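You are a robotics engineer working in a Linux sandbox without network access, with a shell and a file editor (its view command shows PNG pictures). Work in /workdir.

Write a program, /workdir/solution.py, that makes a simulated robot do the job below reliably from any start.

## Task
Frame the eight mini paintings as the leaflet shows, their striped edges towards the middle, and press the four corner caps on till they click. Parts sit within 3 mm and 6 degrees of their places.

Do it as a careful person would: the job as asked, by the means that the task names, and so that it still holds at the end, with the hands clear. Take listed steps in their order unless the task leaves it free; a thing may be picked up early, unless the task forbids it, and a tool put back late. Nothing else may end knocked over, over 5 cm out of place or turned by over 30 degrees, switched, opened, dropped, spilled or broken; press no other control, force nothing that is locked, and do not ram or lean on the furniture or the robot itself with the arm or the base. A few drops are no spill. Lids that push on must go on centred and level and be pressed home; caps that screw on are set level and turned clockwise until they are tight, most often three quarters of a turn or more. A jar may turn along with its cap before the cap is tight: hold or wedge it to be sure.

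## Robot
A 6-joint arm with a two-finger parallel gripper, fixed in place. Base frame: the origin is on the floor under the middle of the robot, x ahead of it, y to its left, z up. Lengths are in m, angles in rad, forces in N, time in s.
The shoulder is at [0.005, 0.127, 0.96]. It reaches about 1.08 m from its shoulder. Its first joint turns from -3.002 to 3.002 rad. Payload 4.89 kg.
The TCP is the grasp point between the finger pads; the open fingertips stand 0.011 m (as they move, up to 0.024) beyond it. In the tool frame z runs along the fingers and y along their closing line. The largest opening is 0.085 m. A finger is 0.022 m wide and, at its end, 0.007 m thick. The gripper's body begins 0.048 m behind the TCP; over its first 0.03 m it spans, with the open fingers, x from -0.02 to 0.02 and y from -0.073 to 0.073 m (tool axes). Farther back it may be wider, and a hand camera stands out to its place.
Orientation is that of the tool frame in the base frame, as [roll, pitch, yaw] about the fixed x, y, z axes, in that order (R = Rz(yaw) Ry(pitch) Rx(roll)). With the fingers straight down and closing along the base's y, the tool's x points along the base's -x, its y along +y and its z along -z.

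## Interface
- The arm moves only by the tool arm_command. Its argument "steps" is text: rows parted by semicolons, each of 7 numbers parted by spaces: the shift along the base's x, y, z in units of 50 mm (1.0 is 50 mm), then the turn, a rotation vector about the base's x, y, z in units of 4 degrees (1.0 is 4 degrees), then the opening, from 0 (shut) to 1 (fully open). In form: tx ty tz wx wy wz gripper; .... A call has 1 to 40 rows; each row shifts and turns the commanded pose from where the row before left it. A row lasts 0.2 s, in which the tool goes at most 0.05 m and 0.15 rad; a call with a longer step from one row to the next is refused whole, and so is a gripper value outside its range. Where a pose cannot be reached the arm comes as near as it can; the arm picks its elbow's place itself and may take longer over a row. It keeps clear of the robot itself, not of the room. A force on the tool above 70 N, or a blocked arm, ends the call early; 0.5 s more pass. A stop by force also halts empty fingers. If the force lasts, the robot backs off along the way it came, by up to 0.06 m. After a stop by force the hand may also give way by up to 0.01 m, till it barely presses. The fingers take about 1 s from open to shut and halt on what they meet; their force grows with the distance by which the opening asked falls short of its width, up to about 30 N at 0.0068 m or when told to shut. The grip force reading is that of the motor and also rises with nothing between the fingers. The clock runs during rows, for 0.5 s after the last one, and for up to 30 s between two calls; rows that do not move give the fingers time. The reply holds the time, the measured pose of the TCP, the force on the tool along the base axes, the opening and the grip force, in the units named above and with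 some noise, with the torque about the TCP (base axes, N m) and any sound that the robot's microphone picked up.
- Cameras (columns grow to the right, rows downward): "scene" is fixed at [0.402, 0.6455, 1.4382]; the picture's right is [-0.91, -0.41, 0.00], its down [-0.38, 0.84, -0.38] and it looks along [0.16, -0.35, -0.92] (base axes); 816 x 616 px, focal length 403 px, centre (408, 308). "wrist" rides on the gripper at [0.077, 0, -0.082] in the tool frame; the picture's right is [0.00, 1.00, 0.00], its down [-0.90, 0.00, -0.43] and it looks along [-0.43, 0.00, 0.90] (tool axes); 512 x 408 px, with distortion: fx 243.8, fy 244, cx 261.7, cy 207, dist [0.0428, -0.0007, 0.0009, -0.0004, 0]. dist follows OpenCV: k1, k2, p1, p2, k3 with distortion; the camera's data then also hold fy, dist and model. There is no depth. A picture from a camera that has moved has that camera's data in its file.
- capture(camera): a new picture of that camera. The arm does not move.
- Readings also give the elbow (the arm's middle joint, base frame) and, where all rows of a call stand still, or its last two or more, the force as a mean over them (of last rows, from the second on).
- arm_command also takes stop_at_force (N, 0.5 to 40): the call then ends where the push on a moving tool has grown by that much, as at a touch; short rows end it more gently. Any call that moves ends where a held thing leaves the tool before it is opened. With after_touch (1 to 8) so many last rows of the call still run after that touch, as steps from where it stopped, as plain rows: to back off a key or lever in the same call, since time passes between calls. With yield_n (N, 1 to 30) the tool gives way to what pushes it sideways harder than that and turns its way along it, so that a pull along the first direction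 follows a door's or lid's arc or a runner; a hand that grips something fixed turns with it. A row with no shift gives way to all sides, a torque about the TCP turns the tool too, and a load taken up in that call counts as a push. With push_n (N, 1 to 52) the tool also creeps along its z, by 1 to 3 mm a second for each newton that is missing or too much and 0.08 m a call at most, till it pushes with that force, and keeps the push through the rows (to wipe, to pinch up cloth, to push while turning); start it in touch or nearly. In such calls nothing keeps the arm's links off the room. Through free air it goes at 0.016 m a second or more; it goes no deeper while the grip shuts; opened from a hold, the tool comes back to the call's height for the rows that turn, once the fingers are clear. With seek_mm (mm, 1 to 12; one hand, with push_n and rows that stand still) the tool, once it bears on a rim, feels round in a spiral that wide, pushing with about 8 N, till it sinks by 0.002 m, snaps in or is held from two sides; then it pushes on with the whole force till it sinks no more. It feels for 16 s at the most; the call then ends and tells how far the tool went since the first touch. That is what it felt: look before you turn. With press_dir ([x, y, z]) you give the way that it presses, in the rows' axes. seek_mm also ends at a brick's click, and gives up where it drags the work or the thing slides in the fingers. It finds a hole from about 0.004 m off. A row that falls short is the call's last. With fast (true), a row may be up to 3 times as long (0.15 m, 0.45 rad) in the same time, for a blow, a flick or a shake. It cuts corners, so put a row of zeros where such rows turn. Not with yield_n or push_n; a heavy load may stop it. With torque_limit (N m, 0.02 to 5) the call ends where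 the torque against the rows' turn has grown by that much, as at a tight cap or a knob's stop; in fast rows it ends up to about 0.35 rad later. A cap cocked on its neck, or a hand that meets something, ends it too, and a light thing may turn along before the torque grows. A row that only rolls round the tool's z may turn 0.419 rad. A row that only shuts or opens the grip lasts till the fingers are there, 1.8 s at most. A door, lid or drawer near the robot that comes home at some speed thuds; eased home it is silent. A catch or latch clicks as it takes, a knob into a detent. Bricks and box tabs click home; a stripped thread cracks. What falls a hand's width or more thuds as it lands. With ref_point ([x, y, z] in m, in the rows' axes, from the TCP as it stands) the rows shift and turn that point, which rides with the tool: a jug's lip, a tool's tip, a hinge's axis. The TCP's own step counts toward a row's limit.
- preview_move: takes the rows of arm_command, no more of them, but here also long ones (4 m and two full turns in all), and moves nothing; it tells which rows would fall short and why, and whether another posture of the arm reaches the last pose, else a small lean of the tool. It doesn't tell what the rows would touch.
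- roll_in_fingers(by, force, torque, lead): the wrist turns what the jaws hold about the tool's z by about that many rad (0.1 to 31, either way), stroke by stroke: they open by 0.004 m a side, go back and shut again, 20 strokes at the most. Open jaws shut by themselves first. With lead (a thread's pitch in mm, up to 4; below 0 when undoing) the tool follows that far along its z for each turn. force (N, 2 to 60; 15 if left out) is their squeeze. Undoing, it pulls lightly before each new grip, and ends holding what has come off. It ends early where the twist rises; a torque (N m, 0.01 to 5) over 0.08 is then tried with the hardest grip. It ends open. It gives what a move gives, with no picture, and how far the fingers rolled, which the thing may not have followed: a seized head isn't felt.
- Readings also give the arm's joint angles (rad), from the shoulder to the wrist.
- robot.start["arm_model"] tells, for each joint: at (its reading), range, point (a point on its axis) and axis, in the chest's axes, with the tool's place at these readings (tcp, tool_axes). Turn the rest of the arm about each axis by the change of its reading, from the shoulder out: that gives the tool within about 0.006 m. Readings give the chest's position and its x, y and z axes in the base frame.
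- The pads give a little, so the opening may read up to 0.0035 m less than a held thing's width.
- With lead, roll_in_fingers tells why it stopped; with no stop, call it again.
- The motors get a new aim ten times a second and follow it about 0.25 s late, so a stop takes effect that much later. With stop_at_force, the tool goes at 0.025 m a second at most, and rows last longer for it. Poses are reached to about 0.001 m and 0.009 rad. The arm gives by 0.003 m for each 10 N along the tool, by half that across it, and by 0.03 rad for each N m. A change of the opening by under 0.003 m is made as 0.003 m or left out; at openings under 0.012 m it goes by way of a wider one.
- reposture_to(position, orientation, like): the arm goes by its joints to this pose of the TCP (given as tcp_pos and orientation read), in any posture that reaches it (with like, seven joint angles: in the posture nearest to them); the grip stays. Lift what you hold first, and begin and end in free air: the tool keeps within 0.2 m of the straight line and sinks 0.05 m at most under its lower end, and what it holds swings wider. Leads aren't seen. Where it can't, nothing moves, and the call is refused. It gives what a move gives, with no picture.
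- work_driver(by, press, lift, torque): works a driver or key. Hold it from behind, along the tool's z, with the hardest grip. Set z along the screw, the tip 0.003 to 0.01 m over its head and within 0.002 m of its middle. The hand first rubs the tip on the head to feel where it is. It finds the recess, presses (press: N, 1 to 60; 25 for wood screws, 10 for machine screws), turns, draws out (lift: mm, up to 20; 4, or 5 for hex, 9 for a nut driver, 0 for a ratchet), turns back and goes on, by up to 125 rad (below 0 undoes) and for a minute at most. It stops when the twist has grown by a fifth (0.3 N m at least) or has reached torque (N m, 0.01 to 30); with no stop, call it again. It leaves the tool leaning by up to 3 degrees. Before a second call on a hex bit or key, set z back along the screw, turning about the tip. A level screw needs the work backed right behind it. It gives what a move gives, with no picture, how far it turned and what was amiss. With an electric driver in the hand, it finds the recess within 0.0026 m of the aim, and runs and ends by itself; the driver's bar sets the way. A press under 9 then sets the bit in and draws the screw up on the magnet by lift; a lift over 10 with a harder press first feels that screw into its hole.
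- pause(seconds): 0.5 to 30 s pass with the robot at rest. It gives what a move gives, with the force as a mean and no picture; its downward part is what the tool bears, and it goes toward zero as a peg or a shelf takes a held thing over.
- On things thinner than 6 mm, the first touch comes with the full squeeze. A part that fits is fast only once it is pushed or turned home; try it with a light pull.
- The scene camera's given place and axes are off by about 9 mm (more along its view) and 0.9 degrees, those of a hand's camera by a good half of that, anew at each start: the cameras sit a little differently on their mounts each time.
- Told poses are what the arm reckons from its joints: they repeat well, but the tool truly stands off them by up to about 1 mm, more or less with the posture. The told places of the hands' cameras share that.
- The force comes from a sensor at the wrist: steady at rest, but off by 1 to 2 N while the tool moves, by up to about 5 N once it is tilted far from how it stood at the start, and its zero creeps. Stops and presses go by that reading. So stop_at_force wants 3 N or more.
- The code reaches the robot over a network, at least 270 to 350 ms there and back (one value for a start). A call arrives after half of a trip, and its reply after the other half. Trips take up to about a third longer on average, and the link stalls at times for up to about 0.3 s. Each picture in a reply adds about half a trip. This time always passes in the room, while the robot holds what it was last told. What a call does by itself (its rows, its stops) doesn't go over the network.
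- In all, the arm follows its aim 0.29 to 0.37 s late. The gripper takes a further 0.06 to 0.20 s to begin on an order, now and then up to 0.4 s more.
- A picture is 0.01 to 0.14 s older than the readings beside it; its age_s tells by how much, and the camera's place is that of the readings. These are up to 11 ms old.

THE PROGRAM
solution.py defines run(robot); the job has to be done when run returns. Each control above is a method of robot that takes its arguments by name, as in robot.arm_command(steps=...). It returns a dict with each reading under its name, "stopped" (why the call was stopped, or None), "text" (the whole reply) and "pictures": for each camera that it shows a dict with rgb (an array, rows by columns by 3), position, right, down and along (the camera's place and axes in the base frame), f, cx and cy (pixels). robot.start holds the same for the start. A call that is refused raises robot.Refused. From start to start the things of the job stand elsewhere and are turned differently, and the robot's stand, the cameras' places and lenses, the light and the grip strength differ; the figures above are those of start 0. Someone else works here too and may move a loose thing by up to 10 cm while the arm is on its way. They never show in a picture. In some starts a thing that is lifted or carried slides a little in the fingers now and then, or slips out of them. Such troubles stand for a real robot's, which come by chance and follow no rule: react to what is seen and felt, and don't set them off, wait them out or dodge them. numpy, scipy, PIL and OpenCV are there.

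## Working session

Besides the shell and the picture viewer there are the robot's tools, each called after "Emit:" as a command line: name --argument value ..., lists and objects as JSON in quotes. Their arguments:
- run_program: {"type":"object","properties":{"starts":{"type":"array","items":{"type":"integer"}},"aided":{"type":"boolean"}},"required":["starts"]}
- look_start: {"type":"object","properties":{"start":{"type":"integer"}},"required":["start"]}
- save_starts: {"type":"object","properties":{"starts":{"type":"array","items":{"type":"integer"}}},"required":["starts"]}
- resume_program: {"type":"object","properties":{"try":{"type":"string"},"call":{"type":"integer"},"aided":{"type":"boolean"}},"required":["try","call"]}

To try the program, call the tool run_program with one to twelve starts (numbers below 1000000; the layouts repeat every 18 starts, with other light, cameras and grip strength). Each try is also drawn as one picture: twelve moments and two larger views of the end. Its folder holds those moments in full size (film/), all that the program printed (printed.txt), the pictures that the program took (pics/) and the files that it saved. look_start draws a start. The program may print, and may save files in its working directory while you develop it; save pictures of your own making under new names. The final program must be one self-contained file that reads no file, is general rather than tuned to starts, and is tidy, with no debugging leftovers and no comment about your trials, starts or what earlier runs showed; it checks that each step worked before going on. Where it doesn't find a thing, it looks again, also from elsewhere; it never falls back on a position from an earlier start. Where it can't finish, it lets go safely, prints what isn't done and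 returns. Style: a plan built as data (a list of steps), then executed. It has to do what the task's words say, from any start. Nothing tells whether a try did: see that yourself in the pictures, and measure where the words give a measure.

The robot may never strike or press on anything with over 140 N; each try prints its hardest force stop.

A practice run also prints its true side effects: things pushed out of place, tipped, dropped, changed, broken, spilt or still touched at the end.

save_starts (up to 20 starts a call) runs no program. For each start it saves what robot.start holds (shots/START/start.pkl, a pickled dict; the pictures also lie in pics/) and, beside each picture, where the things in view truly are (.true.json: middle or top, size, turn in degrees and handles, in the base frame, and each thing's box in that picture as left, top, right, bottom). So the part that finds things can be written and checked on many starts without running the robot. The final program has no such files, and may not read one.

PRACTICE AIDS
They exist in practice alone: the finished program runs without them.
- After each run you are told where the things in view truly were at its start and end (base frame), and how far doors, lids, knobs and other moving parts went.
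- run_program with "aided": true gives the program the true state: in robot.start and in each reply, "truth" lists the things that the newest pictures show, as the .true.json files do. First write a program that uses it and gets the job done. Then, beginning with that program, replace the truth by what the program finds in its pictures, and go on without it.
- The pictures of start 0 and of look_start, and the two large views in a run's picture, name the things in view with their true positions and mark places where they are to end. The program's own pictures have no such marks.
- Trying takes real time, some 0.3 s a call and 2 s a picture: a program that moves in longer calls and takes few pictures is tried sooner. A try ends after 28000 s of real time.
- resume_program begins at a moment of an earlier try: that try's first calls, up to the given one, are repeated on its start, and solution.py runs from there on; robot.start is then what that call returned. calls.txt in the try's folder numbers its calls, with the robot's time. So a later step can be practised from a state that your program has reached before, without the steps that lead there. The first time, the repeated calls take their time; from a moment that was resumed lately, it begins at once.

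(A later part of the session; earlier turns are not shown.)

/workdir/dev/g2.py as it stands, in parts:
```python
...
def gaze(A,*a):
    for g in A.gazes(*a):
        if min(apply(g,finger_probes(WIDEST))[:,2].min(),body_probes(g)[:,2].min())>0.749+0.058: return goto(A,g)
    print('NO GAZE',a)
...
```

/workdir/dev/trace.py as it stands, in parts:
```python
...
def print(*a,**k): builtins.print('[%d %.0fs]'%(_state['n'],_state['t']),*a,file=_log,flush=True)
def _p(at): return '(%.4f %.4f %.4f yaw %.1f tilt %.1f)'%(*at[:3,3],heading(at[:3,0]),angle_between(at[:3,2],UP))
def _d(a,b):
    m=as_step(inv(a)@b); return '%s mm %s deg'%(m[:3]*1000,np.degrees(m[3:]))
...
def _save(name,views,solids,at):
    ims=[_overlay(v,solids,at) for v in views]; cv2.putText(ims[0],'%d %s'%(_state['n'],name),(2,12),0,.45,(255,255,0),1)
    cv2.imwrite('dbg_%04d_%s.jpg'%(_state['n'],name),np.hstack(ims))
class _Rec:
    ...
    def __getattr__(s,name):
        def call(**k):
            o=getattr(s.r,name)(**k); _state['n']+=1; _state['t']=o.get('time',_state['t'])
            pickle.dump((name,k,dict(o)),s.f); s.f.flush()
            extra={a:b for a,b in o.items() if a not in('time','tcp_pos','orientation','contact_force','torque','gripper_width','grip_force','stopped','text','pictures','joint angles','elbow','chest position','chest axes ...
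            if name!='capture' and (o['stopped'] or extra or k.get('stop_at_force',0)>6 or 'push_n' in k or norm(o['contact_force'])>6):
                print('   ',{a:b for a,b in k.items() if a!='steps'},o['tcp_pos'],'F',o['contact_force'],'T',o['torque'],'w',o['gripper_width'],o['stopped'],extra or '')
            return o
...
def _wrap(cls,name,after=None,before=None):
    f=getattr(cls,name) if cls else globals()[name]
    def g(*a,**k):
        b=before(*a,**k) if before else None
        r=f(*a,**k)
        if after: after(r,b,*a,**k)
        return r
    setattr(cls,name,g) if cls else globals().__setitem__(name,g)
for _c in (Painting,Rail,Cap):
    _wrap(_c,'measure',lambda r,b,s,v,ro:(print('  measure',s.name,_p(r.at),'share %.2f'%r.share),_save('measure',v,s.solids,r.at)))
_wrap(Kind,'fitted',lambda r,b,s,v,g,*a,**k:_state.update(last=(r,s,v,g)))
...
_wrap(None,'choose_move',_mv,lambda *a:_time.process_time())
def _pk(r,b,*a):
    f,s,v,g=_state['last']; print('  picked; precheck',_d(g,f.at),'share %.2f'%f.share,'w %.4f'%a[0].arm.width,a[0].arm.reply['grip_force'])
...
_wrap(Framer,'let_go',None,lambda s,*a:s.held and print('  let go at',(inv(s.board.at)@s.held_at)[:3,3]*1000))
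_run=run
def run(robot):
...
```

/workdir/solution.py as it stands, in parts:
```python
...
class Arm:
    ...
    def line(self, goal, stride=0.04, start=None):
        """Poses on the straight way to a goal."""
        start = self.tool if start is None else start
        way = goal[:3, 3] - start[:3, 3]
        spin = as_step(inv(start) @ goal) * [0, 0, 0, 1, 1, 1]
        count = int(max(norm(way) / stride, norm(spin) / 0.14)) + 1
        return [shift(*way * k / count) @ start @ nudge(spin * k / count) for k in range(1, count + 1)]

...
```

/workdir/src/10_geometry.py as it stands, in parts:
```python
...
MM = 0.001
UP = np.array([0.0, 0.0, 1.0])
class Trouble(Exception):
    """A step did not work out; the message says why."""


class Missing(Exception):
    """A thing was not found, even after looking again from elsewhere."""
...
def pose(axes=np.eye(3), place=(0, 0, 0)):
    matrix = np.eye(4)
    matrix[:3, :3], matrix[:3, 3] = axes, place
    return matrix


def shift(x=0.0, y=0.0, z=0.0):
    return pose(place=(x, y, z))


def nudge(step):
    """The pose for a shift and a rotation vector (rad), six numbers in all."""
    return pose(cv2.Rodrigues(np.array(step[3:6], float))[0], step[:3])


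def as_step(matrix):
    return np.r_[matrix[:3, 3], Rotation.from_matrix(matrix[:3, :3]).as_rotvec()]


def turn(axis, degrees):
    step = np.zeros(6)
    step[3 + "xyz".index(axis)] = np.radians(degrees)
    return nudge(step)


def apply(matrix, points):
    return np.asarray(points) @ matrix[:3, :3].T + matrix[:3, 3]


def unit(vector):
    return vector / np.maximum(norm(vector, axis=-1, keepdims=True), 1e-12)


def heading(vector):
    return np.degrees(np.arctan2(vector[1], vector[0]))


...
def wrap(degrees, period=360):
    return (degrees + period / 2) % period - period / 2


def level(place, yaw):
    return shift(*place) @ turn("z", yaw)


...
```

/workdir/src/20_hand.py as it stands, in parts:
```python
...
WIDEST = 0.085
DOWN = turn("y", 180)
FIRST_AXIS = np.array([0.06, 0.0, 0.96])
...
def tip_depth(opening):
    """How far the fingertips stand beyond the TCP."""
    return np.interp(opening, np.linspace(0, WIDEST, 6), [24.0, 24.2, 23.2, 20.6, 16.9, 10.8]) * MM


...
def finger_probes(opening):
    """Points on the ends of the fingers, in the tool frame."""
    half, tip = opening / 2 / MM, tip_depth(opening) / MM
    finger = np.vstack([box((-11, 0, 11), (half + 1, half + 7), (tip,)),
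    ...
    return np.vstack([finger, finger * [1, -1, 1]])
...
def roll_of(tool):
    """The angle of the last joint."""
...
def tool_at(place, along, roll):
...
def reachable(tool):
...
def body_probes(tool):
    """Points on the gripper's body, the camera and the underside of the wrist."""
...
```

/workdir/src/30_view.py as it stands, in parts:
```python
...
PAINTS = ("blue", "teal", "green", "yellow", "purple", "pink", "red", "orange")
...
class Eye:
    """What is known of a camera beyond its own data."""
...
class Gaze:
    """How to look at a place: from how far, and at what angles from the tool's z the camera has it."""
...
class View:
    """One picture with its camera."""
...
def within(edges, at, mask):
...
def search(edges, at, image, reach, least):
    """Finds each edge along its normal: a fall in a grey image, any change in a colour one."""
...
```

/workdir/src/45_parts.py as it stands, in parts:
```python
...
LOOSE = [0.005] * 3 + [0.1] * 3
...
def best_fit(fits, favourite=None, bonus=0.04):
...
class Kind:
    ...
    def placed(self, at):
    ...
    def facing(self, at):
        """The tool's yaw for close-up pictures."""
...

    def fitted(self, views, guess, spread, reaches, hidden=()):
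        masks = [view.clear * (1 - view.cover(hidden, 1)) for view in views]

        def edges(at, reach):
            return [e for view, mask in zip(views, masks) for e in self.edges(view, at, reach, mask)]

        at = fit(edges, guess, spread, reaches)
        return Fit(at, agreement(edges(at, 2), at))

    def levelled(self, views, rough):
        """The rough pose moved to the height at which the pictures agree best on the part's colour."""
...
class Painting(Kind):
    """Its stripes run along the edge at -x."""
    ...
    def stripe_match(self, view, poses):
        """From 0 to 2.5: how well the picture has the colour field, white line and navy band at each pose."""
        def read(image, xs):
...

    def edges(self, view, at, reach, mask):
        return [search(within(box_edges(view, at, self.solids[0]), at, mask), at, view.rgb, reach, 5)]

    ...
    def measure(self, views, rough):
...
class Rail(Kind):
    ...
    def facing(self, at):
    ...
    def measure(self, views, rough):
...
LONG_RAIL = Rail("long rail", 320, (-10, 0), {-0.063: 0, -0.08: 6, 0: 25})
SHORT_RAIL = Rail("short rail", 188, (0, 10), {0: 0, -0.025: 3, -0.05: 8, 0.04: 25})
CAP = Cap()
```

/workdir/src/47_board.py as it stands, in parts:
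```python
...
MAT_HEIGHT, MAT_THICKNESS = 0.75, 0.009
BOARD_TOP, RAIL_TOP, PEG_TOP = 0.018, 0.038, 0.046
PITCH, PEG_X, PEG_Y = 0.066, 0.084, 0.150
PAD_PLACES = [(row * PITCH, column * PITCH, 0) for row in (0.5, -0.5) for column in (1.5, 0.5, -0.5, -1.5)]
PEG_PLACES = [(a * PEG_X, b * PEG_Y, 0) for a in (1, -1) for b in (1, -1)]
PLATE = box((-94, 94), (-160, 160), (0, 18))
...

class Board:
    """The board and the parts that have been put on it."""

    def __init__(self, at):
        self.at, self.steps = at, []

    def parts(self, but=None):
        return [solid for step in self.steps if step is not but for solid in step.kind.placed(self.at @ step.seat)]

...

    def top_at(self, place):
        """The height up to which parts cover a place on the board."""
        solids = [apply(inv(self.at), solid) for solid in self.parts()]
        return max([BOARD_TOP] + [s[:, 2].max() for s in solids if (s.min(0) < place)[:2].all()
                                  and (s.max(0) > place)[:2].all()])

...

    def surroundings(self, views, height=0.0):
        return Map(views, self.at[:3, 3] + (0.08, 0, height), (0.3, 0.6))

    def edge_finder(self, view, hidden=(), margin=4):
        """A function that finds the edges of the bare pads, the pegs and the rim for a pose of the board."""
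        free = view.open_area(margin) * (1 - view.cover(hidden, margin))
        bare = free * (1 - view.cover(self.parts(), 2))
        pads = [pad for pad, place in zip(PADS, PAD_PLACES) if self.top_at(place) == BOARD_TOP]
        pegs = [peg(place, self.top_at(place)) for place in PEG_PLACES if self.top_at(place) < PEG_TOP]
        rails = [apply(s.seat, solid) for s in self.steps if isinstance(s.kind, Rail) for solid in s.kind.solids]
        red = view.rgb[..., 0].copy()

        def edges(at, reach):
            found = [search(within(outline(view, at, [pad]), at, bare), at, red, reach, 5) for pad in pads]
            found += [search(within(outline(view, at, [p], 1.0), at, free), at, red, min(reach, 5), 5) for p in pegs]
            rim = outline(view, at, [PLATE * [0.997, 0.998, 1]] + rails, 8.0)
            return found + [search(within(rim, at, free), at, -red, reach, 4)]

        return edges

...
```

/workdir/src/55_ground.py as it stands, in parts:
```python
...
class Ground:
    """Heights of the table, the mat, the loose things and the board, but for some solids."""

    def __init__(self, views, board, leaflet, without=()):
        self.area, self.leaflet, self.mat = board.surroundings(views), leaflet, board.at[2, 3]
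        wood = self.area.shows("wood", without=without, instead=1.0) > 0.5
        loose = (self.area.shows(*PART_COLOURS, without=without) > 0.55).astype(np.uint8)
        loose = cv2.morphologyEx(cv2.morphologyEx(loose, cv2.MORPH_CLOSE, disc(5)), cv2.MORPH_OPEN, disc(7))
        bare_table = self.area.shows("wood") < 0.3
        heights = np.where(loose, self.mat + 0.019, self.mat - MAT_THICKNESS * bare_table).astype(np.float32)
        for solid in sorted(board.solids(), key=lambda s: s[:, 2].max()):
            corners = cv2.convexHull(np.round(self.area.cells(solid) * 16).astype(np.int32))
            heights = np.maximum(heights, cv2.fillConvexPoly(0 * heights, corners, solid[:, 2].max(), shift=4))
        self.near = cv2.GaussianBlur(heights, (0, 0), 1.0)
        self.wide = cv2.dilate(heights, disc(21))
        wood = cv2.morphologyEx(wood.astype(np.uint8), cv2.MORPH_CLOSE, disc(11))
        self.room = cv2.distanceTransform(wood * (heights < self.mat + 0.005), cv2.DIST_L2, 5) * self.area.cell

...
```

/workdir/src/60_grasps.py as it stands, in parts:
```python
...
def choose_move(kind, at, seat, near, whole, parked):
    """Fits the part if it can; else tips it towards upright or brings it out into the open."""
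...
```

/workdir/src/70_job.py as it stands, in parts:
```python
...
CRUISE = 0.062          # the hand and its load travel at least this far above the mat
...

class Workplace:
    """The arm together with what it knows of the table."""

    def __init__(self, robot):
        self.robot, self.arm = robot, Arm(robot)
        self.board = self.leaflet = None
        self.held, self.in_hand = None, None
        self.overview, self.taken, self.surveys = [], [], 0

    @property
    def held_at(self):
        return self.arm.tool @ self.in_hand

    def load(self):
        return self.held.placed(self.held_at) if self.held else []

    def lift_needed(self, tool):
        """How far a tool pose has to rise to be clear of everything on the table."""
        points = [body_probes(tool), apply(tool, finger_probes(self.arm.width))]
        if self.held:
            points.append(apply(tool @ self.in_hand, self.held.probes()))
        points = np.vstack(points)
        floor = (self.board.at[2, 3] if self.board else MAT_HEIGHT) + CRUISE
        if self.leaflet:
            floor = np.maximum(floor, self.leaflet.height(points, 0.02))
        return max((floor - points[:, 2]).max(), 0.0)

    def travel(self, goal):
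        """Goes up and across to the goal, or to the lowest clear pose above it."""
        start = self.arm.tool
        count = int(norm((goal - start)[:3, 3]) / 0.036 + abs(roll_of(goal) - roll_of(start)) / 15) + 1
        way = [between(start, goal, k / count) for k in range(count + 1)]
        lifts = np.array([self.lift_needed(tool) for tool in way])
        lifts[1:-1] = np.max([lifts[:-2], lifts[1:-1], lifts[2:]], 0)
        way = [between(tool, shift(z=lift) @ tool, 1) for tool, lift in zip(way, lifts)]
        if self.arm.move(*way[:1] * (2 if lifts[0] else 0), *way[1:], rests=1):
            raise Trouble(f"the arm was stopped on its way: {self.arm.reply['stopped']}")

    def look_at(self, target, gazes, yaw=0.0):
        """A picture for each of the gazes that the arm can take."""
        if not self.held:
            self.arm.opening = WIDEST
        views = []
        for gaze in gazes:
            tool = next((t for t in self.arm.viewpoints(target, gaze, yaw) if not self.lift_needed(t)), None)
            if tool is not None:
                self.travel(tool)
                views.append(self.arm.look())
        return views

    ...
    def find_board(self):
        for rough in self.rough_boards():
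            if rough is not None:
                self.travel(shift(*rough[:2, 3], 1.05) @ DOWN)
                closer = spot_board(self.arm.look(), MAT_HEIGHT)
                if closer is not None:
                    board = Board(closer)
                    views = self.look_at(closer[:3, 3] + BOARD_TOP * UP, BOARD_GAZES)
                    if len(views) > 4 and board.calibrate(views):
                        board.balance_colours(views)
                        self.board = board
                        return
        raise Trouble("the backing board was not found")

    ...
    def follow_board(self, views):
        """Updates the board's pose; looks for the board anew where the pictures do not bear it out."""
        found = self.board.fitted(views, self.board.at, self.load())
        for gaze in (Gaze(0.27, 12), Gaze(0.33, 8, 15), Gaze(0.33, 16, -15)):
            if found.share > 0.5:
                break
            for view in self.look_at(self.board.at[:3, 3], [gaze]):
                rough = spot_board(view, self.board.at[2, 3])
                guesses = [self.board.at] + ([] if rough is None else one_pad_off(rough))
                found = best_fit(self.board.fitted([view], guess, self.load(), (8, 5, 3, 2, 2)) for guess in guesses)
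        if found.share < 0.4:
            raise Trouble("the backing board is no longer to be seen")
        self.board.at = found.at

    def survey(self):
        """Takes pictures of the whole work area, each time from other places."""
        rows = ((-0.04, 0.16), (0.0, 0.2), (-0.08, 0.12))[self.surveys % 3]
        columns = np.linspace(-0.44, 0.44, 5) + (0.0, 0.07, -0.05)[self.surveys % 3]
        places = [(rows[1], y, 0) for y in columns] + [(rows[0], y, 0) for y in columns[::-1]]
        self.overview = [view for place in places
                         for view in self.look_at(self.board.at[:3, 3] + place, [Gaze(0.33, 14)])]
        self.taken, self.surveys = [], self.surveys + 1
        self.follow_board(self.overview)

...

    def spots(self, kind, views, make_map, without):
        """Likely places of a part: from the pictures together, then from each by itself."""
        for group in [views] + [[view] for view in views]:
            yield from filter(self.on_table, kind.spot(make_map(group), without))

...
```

View /workdir/tmp/a.png

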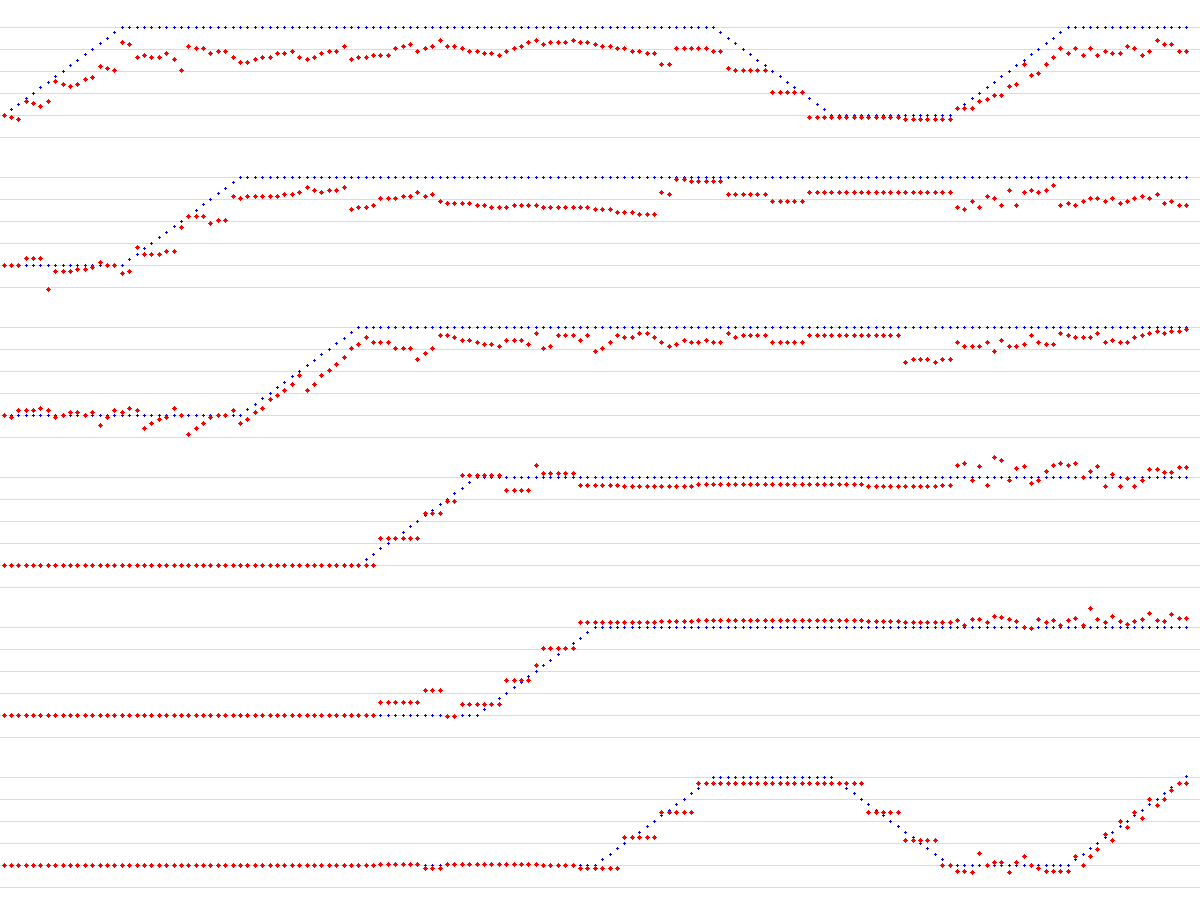

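```bash
cd /workdir && python3 - <<'E'
import json,glob
f=sorted(glob.glob('shots/0/pics/*.true.json'))[0]
d=json.load(open(f)); print(json.dumps(d)[:1500])
import pickle
print(pickle.load(open('data/19/truth.pkl','rb'))[:2])
# mat size and part extents relative to the board
import numpy as np
ext=[]
for s in range(18):
    T=pickle.load(open(f'data/{s}/truth.pkl','rb'))
    b=np.array(T[0]['middle']); P=np.array([t['middle'] for t in T[1:] if 'middle' in t])-b
    print(s,b[:2],P[:,:2].min(0).round(3),P[:,:2].max(0).round(3))
E
grep -h -o '"framing board[^}]*' -r shots/*/pics/*.true.json | head -2
```

```text
{"time_s": 0.0, "things": [{"name": "backing board", "centre": [0.531, 0.354, 0.772], "size": [0.32, 0.188, 0.046], "yaw": -91.0, "tilt": 0, "foot_top_z": [0.749, 0.795], "box": [317, 191, 481, 377]}, {"name": "mini painting", "centre": [0.629, 0.084, 0.757], "size": [0.051, 0.051, 0.016], "yaw": -23.0, "tilt": 0, "foot_top_z": [0.749, 0.765], "box": [396, 144, 429, 175]}, {"name": "mini painting", "centre": [0.564, 0.688, 0.757], "size": [0.051, 0.051, 0.016], "yaw": 89.0, "tilt": 0, "foot_top_z": [0.749, 0.765], "box": [278, 421, 323, 465]}, {"name": "mini painting", "centre": [0.479, 0.577, 0.757], "size": [0.051, 0.051, 0.016], "yaw": 134.0, "tilt": 0, "foot_top_z": [0.749, 0.765], "box": [358, 381, 396, 421]}, {"name": "mini painting", "centre": [0.567, -0.005, 0.757], "size": [0.051, 0.051, 0.016], "yaw": 4.0, "tilt": 0, "foot_top_z": [0.749, 0.765], "box": [440, 125, 469, 153]}, {"name": "mini painting", "centre": [0.49, 0.066, 0.757], "size": [0.051, 0.051, 0.016], "yaw": 177.0, "tilt": 0, "foot_top_z": [0.749, 0.765], "box": [460, 159, 493, 190]}, {"name": "mini painting", "centre": [0.756, 0.718, 0.757], "size": [0.051, 0.051, 0.016], "yaw": 146.0, "tilt":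 0, "foot_top_z": [0.749, 0.765], "box": [169, 389, 213, 433]}, {"name": "mini painting", "centre": [0.408, 0.111, 0.756], "size": [0.051, 0.051, 0.016], "yaw": 116.0, "tilt": 13, "foot_top_z": [0.74, 0.771], "box": [492, 190, 521, 218]}, {"name": "mini painting", "centre": [0.654, 0.773, 0.754], "size": [0.051, 0.
[{'name': 'backing board', 'centre': [0.63, 0.165, 0.772], 'size': [0.32, 0.188, 0.046], 'yaw': -90.0, 'tilt': 0, 'foot_top_z': [0.749, 0.795]}, {'name': 'mini painting', 'centre': [0.563, -0.067, 0.757], 'size': [0.051, 0.051, 0.016], 'yaw': -76.0, 'tilt': 0, 'foot_top_z': [0.749, 0.765]}]Traceback (most recent call last):
  File "<stdin>", line 11, in <module>
KeyError: 'middle'
```

```bash
cd /workdir && python3 - <<'E'
import json,glob,pickle
import numpy as np
for s in range(18):
    T=pickle.load(open(f'data/{s}/truth.pkl','rb'))
    b=np.array(T[0]['centre']); P=np.array([t['centre'] for t in T[1:]])-b
    print(s,b[:2],P[:,:2].min(0).round(3),P[:,:2].max(0).round(3))
for f in glob.glob('shots/*/pics/*.true.json'):
    for t in json.load(open(f))['things']:
        if 'framing' in t['name']: print(f,t['centre'],t['size']); break
E
```

```text
0 [0.531 0.354] [-0.123 -0.405] [0.225 0.419]
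1 [0.63  0.165] [-0.116 -0.413] [0.24  0.401]
2 [0.522 0.197] [-0.108 -0.447] [0.265 0.37 ]
3 [0.53  0.315] [-0.105 -0.417] [0.231 0.409]
4 [0.582 0.208] [-0.121 -0.378] [0.217 0.415]
5 [0.48  0.165] [-0.124 -0.419] [0.197 0.44 ]
6 [0.464 0.348] [-0.043 -0.394] [0.28  0.426]
7 [0.515 0.264] [-0.097 -0.421] [0.198 0.414]
8 [0.582 0.306] [-0.125 -0.412] [0.189 0.417]
9 [0.687 0.321] [-0.119 -0.413] [0.21  0.408]
10 [0.492 0.191] [-0.057 -0.397] [0.274 0.365]
11 [0.597 0.341] [-0.084 -0.39 ] [0.231 0.462]
12 [0.633 0.178] [-0.134 -0.361] [0.226 0.41 ]
13 [0.53  0.265] [-0.116 -0.416] [0.247 0.389]
14 [0.53  0.315] [-0.108 -0.423] [0.25  0.417]
15 [0.509 0.208] [-0.104 -0.419] [0.21 0.43]
16 [0.58  0.265] [-0.124 -0.417] [0.211 0.417]
17 [0.535 0.269] [-0.128 -0.378] [0.189 0.383]
```

```bash
cd /workdir && cat > src/50_arm.py <<'E'


# ---------------------------------------------------------------- moving the arm

class Arm:
    """Commands the robot and keeps its latest readings."""

    def __init__(self, robot):
        self.robot, self.eye, self.clicks = robot, Eye(), 0
        self.held, self.in_hand = None, np.eye(4)
        self.note(robot.start)
        self.opening = min(self.width, WIDEST)
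        self.eye.mount = inv(self.tool) @ self.look().told

    @property
    def held_at(self):
        return self.tool @ self.in_hand

    def load(self):
        return self.held.placed(self.held_at) if self.held else []

    def note(self, reply):
        self.stopped, self.width = reply["stopped"], reply["gripper_width"]
        self.tool = pose(Rotation.from_euler("xyz", reply["orientation"]).as_matrix(), reply["tcp_pos"])
        self.clicks += any(sound in str(reply.get("heard")) for sound in ("snap", "click"))
        if self.held and (self.width < 0.01 or "left the tool" in str(self.stopped)):
            self.held = None
            raise Trouble("it slipped out of the fingers", self.held_at)

    def run(self, poses, rests=0, **options):
        """Goes through the poses, one row each; tells whether the move was stopped on the way."""
        poses = list(poses) or [self.tool]
        poses += poses[-1:] * rests
        for first in range(0, len(poses), 40):
            chain, rows = [self.tool] + poses[first:first + 40], []
            for a, b in zip(chain, chain[1:]):
                spin = Rotation.from_matrix(b[:3, :3] @ a[:3, :3].T).as_rotvec()
                row = *(b[:3, 3] - a[:3, 3]) / 0.05, *np.degrees(spin) / 4, self.opening / WIDEST
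                rows.append(" ".join(f"{value:.5f}" for value in row))
            try:
                self.note(self.robot.arm_command(steps=";".join(rows), **options))
            except self.robot.Refused as refusal:
                raise Trouble(f"the robot refused a move: {refusal}") from refusal
            if self.stopped:
                return True
        return False

    def move(self, *goals, stride=0.04, **options):
        """Goes to each goal in turn on a straight line."""
        poses = []
        for start, goal in zip((self.tool,) + goals, goals):
            way = goal[:3, 3] - start[:3, 3]
            spin = as_step(inv(start) @ goal) * [0, 0, 0, 1, 1, 1]
            count = int(max(norm(way) / stride, norm(spin) / 0.14)) + 1
            poses += [shift(*way * k / count) @ start @ nudge(spin * k / count) for k in range(1, count + 1)]
        return self.run(poses, **options)

    def sink(self, height, stride, force):
        """Goes straight down to a height of the TCP, or till it meets this force."""
        return self.move(shift(z=height - self.tool[2, 3]) @ self.tool, stride=stride, stop_at_force=force)

    def settle(self, goal):
        """Lines the held part up exactly. The arm ignores tiny steps, so each try comes by a detour."""
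        probes = apply(self.in_hand, self.held.probes())
        self.move(goal, stride=0.01, rests=1)
        for allowed in np.linspace(0.5, 1.0, 6) * MM:
            if norm((apply(self.tool, probes) - apply(goal, probes))[:, :2], axis=1).max() < allowed:
                return
            aside = shift(*goal[:3, 3] + (0.002, 0.002, 0.004)) @ turn("z", 0.8) @ pose(goal[:3, :3])
            self.move(aside, goal, rests=1)

    def grip(self, opening):
        self.opening = float(np.clip(opening, 0, WIDEST))
        self.run([], rests=2)

    def look(self):
        return View(self.robot.capture(camera="wrist")["pictures"]["wrist"], self.eye, self.width)

    def viewpoints(self, target, gaze, yaw):
        """Tool poses within reach for a gaze at a target, the nearest and most upright first."""
        outward = heading(target - FIRST_AXIS)
        sight = unit(np.array([-np.tan(np.radians(gaze.ahead)), np.tan(np.radians(gaze.aside)), 1]))
        for further, lean in product((0, 0.015, 0.03, 0.06, 0.1, 0.16), (0, 6, -6, 12, -12, 18, 24, 30, 36, 42, 50)):
            axes = turn("z", outward) @ turn("y", -lean) @ turn("x", gaze.bank) @ turn("z", yaw + gaze.yaw - outward)
            tool = shift(*target) @ axes @ DOWN @ shift(*-self.eye.mount[:3, 3] - (gaze.distance + further) * sight)
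            if reachable(tool):
                yield tool
E
python3 - <<'E'
p='src/10_geometry.py'; s=open(p).read()
s=s.replace('''    """A step did not work out; the message says why."""
''','''    """A step did not work out; the message says why, and a lost part was last at the given pose."""

    def __init__(self, message, lost_at=None):
        super().__init__(message)
        self.lost_at = lost_at
''')
open(p,'w').write(s)

p='src/47_board.py'; s=open(p).read()
a=s.index('class Board:'); b=s.index('    def top_at')
s=s[:a]+'''@dataclass(eq=False)
class Seat:
    """Where on the board a part belongs."""
    name: str
    kind: Kind
    at: np.ndarray


class Board:
    """The board and the parts that have been put on it."""

    def __init__(self, at):
        self.at, self.filled = at, []

    def parts(self, colours=None):
        return [solid for seat in self.filled if colours in (None, seat.kind.colours)
                for solid in seat.kind.placed(self.at @ seat.at)]

    def lookalikes(self, kind):
        """The fitted parts that could be taken for a loose one of this kind."""
        return self.parts(None if kind is CAP else kind.colours)

    def holds(self, kind, at):
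        return any(seat.kind is kind and norm((self.at @ seat.at - at)[:3, 3]) < 0.008 for seat in self.filled)

    def way_round(self, start, goal):
        """Places by which a small part gets to a corner without passing over the gaps between the paintings."""
        (x, y, _), (goal_x, goal_y, z) = apply(inv(self.at), [start, goal])
        lane = np.sign(goal_y) * LANE_Y
        way = [(LANE_X, -lane, z), (LANE_X, lane, z), (goal_x, lane, z)]
        if abs(x) < PEG_X + 0.02 and abs(y) < PEG_Y + 0.02:
            return []
        return apply(self.at, way[2:] if y / lane > 0.8 else way[1:] if x > LANE_X else way)

'''+s[b:]
a=s.index('    def surroundings'); b=s.index('    def edge_finder')
s=s[:a]+s[b:]
s=s.replace("rails = [apply(s.seat, solid) for s in self.steps if","rails = [apply(s.at, solid) for s in self.filled if")
s=s.replace("PITCH, PEG_X, PEG_Y = 0.066, 0.084, 0.150\n","PITCH, PEG_X, PEG_Y = 0.066, 0.084, 0.150\nLANE_X, LANE_Y = 0.145, 0.215\n")
open(p,'w').write(s)

p='src/55_ground.py'; s=open(p).read()
s=s.replace('''    def __init__(self, views, board, leaflet, without=()):
        self.area, self.leaflet, self.mat = board.surroundings(views), leaflet, board.at[2, 3]
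''','''    def __init__(self, area, board, leaflet, without=()):
        self.area, self.leaflet, self.mat = area, leaflet, board.at[2, 3]
''')
open(p,'w').write(s)

p='src/70_job.py'; s=open(p).read()
a=s.index('class Workplace:'); b=s.index('    def travel(')
s=s[:a]+'''class Workplace:
    """The arm together with what it knows of the table."""

    def __init__(self, robot):
        self.robot, self.arm = robot, Arm(robot)
        self.board = self.leaflet = self.middle = None
        self.overview, self.taken, self.surveys = [], [], 0

    def work_area(self, views, height=0.0):
        return Map(views, self.middle + (0.08, 0, height), (0.32, 0.64))

    def ground(self, views, without):
        return Ground(self.work_area(views), self.board, self.leaflet, without)

    def lift_needed(self, tool):
        """How far a tool pose has to rise to be clear of everything on the table."""
        arm = self.arm
        points = [body_probes(tool)] + [apply(tool, finger_probes(width)) for width in (arm.width, arm.opening)]
        if arm.held:
            points[2] = apply(tool @ arm.in_hand, arm.held.probes())
        points = np.vstack(points)
        floor = (self.board.at[2, 3] if self.board else MAT_HEIGHT) + CRUISE
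        if self.leaflet:
            floor = np.maximum(floor, self.leaflet.height(points, 0.02))
        return max((floor - points[:, 2]).max(), 0.0)

'''+s[b:]
s=s.replace("        if not self.held:\n            self.arm.opening = WIDEST","        if not self.arm.held:\n            self.arm.opening = WIDEST")
s=s.replace("self.load()","self.arm.load()")
s=s.replace('''            if rough is not None:
                self.travel(shift(*rough[:2, 3], 1.05) @ DOWN)
''','''            if rough is not None:
                if self.middle is None or norm(rough[:3, 3] - self.middle) > 0.15:
                    self.middle = rough[:3, 3].copy()
                self.travel(shift(*rough[:2, 3], 1.05) @ DOWN)
''').replace("                        self.board = board\n","                        self.board, self.middle[2] = board, board.at[2, 3]\n")
s=s.replace("columns = np.linspace(-0.44, 0.44, 5) + (0.0, 0.07, -0.05)[self.surveys % 3]","columns = np.linspace(-1, 1, 5) * (0.42, 0.46, 0.34)[self.surveys % 3]")
s=s.replace("self.look_at(self.board.at[:3, 3] + place, [Gaze(0.33, 14)])","self.look_at(self.middle + place, [Gaze(0.33, 14)])")
a=s.index('    def spots(')
s=s[:a]+'''    def spots(self, kind, views, make_map, without, near):
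        """Likely places of a part: on the mat, then on top of other things, then from each picture by itself."""
        for group, height in [(views, h) for h in (0.01, 0.028, 0.044)] + [([view], 0.01) for view in views]:
            found = filter(self.on_table, kind.spot(make_map(group, height), without))
            yield from sorted(found, key=lambda spot: norm((spot - near)[:2, 3]))

    def examine(self, kind, rough):
        """Takes close-ups of a place and gives the pose of the part there or nearby, and the pictures."""
        for _ in range(3):
            middle = np.array([*rough[:2, 3], self.board.at[2, 3]])
            views = self.look_at(middle + 0.01 * UP, kind.gazes, kind.facing(rough))
            if len(views) < 2:
                break
            if (abs(apply(inv(self.board.at), middle))[:2] < (PEG_X + 0.02, PEG_Y + 0.02)).all():
                self.follow_board(views)
            half, elsewhere, tries = [kind.size[0] / 2 + 0.13] * 2, [], 0
            for spot in self.spots(kind, views, lambda group, height: Map(group, middle + height * UP, half),
                                   self.board.lookalikes(kind), rough):
                if norm((spot[:3, 3] - middle)[:2]) > 0.03:
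                    elsewhere.append(spot)
                elif tries < 3:
                    found, tries = kind.measure(views, kind.levelled(views, spot)), tries + 1
                    if found.share > 0.6 and not self.board.holds(kind, found.at):
                        return found.at, views
            if not elsewhere:
                break
            rough = elsewhere[0]
        return None

    def locate(self, kind, last_seen, goal):
        """Finds a loose part: where it was last seen, then by the overview, then by new overviews."""
        found = last_seen is not None and self.examine(kind, last_seen)
        for fresh in (False, True, True, True):
            if found:
                break
            if fresh:
                self.survey()
            tried = []
            for spot in self.spots(kind, self.overview, self.work_area, self.board.lookalikes(kind) + self.taken, goal):
                if all(norm(spot[:2, 3] - place) > 0.025 for place in tried):
                    found = self.examine(kind, spot)
                    tried.append(spot[:2, 3])
                if found or len(tried) == (6 if fresh else 2):
                    break
        if not found:
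            raise Missing(f"no loose {kind.name} was found")
        return found


# ---------------------------------------------------------------- handling the parts

ATTEMPTS = 12
PRESS_FORCES = 18, 28, 38, 48, 52


class Framer(Workplace):
    """Picks parts up, puts them in their seats and checks the result."""

    def __init__(self, robot):
        super().__init__(robot)
        self.clicked = set()

    def pick(self, kind, at, grasp):
        arm, tool = self.arm, grasp.tool
        arm.opening = grasp.width + SLACK
        self.travel(tool @ shift(z=-STAND_OFF))
        arm.move(tool @ shift(z=-STAND_OFF), rests=1)
        seen = kind.fitted([arm.look()], at, [0.0003] * 3 + [0.003] * 3, (4, 2))
        if seen.share < 0.4 or norm((seen.at - at)[:3, 3]) > 0.004:
            raise Trouble("it is no longer where it was")
        if arm.move(tool, stride=0.004, stop_at_force=6) and norm((arm.tool - tool)[:3, 3]) > 0.003:
            raise Trouble("the fingers met something above it")
        arm.grip(0)
        self.taken += kind.placed(at)
        if abs(arm.width - grasp.width) > 0.003:
            arm.grip(grasp.width + SLACK)
            raise Trouble("the fingers did not close squarely on it")
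        arm.held, arm.in_hand = kind, inv(tool) @ grasp.frame @ grasp.part
        arm.in_hand[(0, 2), 3] = (inv(arm.tool) @ at)[(0, 2), 3]

    def check_load(self, view):
        """Measures how the part lies in the fingers; it can only slide and swing between the pads."""
        arm = self.arm
        closing = abs(arm.in_hand[1, :3]) > 0.7
        spread = [*np.where(closing, 0.0002, 0.002), *np.where(closing, 0.02, 0.002)]
        if arm.held is CAP:
            spread[:3] = [0.0001] * 3
        seen = arm.held.fitted([view], arm.held_at, spread, (5, 3, 2, 2))
        if seen.share < 0.7:
            guesses = [arm.tool @ shift(x, 0, z) @ turn("y", swing) @ arm.in_hand
                       for x, z, swing in product((-0.005, 0, 0.005), (0, 0.004), (-10, 0, 10))]
            seen = best_fit([arm.held.fitted([view], g, spread, (7, 4, 3, 2)) for g in guesses], seen, 0.08)
        if seen.share < 0.45:
            raise Trouble("it cannot be made out in the fingers")
        arm.in_hand = inv(arm.tool) @ seen.at

    def let_go(self):
        """Opens the fingers a little and draws them back."""
        arm = self.arm
        arm.held, arm.opening = None, min(arm.width + RELEASE, WIDEST)
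        arm.move(shift(z=abs(arm.tool[2, 1]) * RELEASE / 2) @ arm.tool, rests=4)
        arm.move(arm.tool @ shift(z=-0.015), stride=0.005)
        self.travel(arm.tool @ shift(z=-0.01))

    def set_down(self, goal):
        arm = self.arm
        tool = goal @ inv(arm.in_hand)
        self.travel(tool)
        if not arm.move(shift(z=0.006) @ tool, stride=0.005, stop_at_force=6):
            arm.sink(tool[2, 3] - 0.0005, stride=0.001, force=4)
        self.let_go()

    def insert(self, seat, goal):
        arm, kind = self.arm, seat.kind
        on_board, tool = inv(self.board.at) @ goal, goal @ inv(arm.in_hand)
        if kind is CAP:
            for place in self.board.way_round(arm.held_at[:3, 3], goal[:3, 3]):
                self.travel(tool_at(place, tool[:3, 2], roll_of(tool)))
        for _ in range(4):
            self.travel(tool)
            view = arm.look()
            self.check_load(view)
            self.follow_board([view])
            tool = self.board.at @ on_board @ inv(arm.in_hand)
            if norm((arm.tool - tool)[:2, 3]) > 0.008:
                continue
            arm.settle(shift(z=kind.entry + 0.004) @ tool)
            clicks = arm.clicks
            arm.sink(tool[2, 3] - 0.002, stride=0.0024, force=12)
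            if arm.clicks > clicks:
                self.clicked.add(seat)
            if arm.clicks > clicks or (arm.tool - tool)[2, 3] < 0.003:
                return self.let_go()
            arm.move(shift(z=kind.entry + 0.006) @ arm.tool, stride=0.004)
        raise Trouble("it does not go into its seat")

    def looks_seated(self, seat, views):
        kind, at = seat.kind, self.board.at @ seat.at
        seen = kind.fitted(views, at, LOOSE, (4, 3, 2, 2))
        miss = as_step(inv(at) @ seen.at)
        print("  sits", seat.name, miss[:3] * 1000, np.degrees(miss[3:]), round(seen.share, 2), kind.right_way(views, seen.at))
        return (seen.share > 0.5 and norm(miss[:3]) < 0.0025 and kind.right_way(views, seen.at)
                and norm(miss[4:]) * kind.size[0] / 2 < 0.0025 and abs(miss[3]) * kind.size[1] / 2 < 0.0025)

    def sits(self, seat):
        """Takes close-ups of a seat and notes whether its part lies in it."""
        kind, at = seat.kind, self.board.at @ seat.at
        if seat not in self.board.filled:
            self.board.filled.append(seat)
        for gazes in (kind.gazes[::2], kind.gazes[1:]):
            views = self.look_at((self.board.at @ seat.at)[:3, 3], gazes, kind.facing(at))
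            self.follow_board(views)
            if self.looks_seated(seat, views):
                return True
        self.board.filled.remove(seat)
        return False

    def fit_part(self, seat, last_seen=None):
        """Brings a loose part into a seat, if need be by way of the mat."""
        kind, parked = seat.kind, False
        for _ in range(ATTEMPTS):
            try:
                if last_seen is not None and norm((self.board.at @ seat.at - last_seen)[:2, 3]) < 0.01 and self.sits(seat):
                    return
                last_seen, views = self.locate(kind, last_seen, self.board.at @ seat.at)
                itself = kind.placed(last_seen)
                move = choose_move(kind, last_seen, self.board.at @ seat.at, self.ground(views, itself),
                                   self.ground(self.overview, self.taken + itself), parked)
                self.pick(kind, last_seen, move.grasp)
                if move.final:
                    self.insert(seat, move.goal)
                    last_seen = self.board.at @ seat.at
                else:
                    self.set_down(move.goal)
                    last_seen = move.goal
                parked = not move.final
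            except Trouble as trouble:
                print(f"Trying the {seat.name} again: {trouble}.")
                last_seen = self.recover(trouble, last_seen)
        raise Trouble(f"the {seat.name} could not be fitted")

    def recover(self, trouble, taken_from):
        """Empties the hand and tells where the part was last."""
        if self.arm.held:
            try:
                self.set_down(taken_from)
            except Trouble as further:
                trouble = further
                self.let_go()
        return taken_from if trouble.lost_at is None else trouble.lost_at

    def press_cap(self, seat):
        """Presses on a cap with the shut fingertips, harder and harder till it clicks."""
        arm = self.arm
        for _ in range(3):
            if seat in self.clicked:
                return
            top = (self.board.at @ seat.at)[:3, 3] + UP * (CAP.size[2] / 2 + tip_depth(0))
            arm.opening = 0.0
            self.travel(tool_at(top + 0.012 * UP, -UP, 0))
            arm.grip(0)
            clicks = arm.clicks
            if arm.sink(top[2] - 0.003, stride=0.002, force=4) and arm.tool[2, 3] < top[2] + 0.005:
                for force in PRESS_FORCES:
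                    if arm.clicks == clicks:
                        arm.run([], rests=5, push_n=force)
            if arm.clicks > clicks:
                self.clicked.add(seat)
            arm.move(shift(z=0.03) @ arm.tool, stride=0.006)
            if not self.sits(seat):
                self.fit_part(seat, self.board.at @ seat.at)
        if seat not in self.clicked:
            raise Trouble(f"the {seat.name} does not click")

    def stand_clear(self):
        self.travel(tool_at(self.arm.tool[:3, 3] * [0.9, 0.9, 0] + 1.02 * UP, -UP, 0))
        self.arm.grip(WIDEST)
'''
open(p,'w').write(s)

p='src/45_parts.py'; s=open(p).read()
s=s.replace('''    def fitted(self, views, guess, spread, reaches, hidden=()):
''','''    def right_way(self, views, at):
        """Whether the part at a pose has the right face up, where its outline does not tell."""
        return True

    def fitted(self, views, guess, spread, reaches, hidden=()):
''',1)
s=s.replace('''    def edges(self, view, at, reach, mask):
        return [search(within(box_edges''','''    def right_way(self, views, at):
        return max(self.stripe_match(view, at[None])[0] for view in views) > 1.5

    def edges(self, view, at, reach, mask):
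        return [search(within(box_edges''',1)
open(p,'w').write(s)
E
cat > src/80_plan.py <<'E'


# ---------------------------------------------------------------- the plan

ROWS, SIDES = {"far": PEG_X, "near": -PEG_X}, {"left": PEG_Y, "right": -PEG_Y}
PAINTING_SEATS = [Seat(f"{colour} painting", Painting(colour), level((x, y, BOARD_TOP + 0.008), 0 if x > 0 else 180))
                  for colour, (x, y, _) in zip(PAINTS, PAD_PLACES)]
RAIL_SEATS = [Seat(f"{row} rail", LONG_RAIL, level((x, 0, BOARD_TOP + 0.01), 90)) for row, x in ROWS.items()] + \
             [Seat(f"{side} rail", SHORT_RAIL, level((0, y, BOARD_TOP + 0.01), 0)) for side, y in SIDES.items()]
CAP_SEATS = [Seat(f"{row} {side} cap", CAP, level((x, y, RAIL_TOP + 0.0075), 0))
             for row, x in ROWS.items() for side, y in SIDES.items()]


def build_plan():
    """The job as a list of steps: what is to be done, the method that does it and its arguments."""
    plan = [("find the backing board", Framer.find_board, ()),
            ("find the leaflet", Framer.find_leaflet, ())]
    for parts, seats in (("paintings", PAINTING_SEATS), ("rails", RAIL_SEATS), ("caps", CAP_SEATS)):
        plan.append((f"look for the {parts}", Framer.survey, ()))
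        for seat in seats:
            plan.append((f"fit the {seat.name}", Framer.fit_part, (seat,)))
            if seat.kind is CAP:
                plan.append((f"press the {seat.name} till it clicks", Framer.press_cap, (seat,)))
    return plan


def run(robot):
    framer, plan = Framer(robot), build_plan()
    for done, (_, action, arguments) in enumerate(plan):
        try:
            action(framer, *arguments)
        except (Trouble, Missing) as reason:
            print(f"Stopped: {reason}. Not done: {'; '.join(words for words, _, _ in plan[done:])}.")
            break
    else:
        print("The paintings are framed and all four caps have clicked.")
    framer.stand_clear()
E
python3 - <<'E'
p='/workdir/dev/trace.py'; s=open(p).read()
a=s.index('def _pk('); b=s.index('_run=run')
s=s[:a]+'''def _truth(kind,at):
    key={'Painting':'mini painting','Cap':'corner cap'}.get(type(kind).__name__) or kind.name.replace(' ',' frame ')
    c=[t for t in _state.get('truth',[]) if t['name']==key]
    if not c: return ''
    t=min(c,key=lambda t:norm(t['centre']-at[:3,3])); e=t['centre']-at[:3,3]
    return '' if norm(e)>0.03 else 'TRUE-est %s yaw %.1f tilt %s'%(e*1000,wrap(t['yaw']-heading(at[:3,0]),90),t['tilt'])
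def _pk(r,b,*a):
    f,s,v,g=_state['last']; print('  picked; precheck %.1f mm'%(norm((g-f.at)[:3,3])*1000),'share %.2f'%f.share,'w %.4f'%a[0].arm.width)
_wrap(Framer,'pick',_pk)
def _cl(r,b,s,v):
    s=s.arm; m=as_step(s.in_hand@inv(b)); print('  in hand',(s.in_hand-b)[:3,3]*1000,np.degrees(m[3:]),'share %.2f prior %.2f'%(s.held.fitted([v],s.held_at,[0]*6,()).share,s.held.fitted([v],s.tool@b,[0]*6,()).share),'toolx',s.tool[:2,0],_truth(s.held,s.tool@b)); _save('hand',[v],s.held.solids,s.held_at)
_wrap(Framer,'check_load',_cl,lambda s,v:s.arm.in_hand.copy())
_wrap(Framer,'fit_part',None,lambda s,st,*a:print('=====',st.name))
_wrap(Framer,'let_go',None,lambda s,*a:s.arm.held and print('  let go at',(inv(s.board.at)@s.arm.held_at)[:3,3]*1000))
_wrap(Arm,'settle',lambda r,b,s,g:print('  settled after',_state['n']-b,_d(g,s.tool)),lambda *a:_state['n'])
'''+s[b:]
s=s.replace("_state['t']=o.get('time',_state['t'])","_state['t']=o.get('time',_state['t']); _state['truth']=o.get('truth',[])")
s=s.replace("_p(r.at),'share %.2f'%r.share),_save","_p(r.at),'share %.2f'%r.share,_truth(s,r.at)),_save")
s=s.replace("pickle.dump((name,k,dict(o)),s.f)","pickle.dump((name,k,dict(o)),s.f)")
open(p,'w').write(s)
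E
dev/build.sh dev/trace.py
```

```text
(no output)
```

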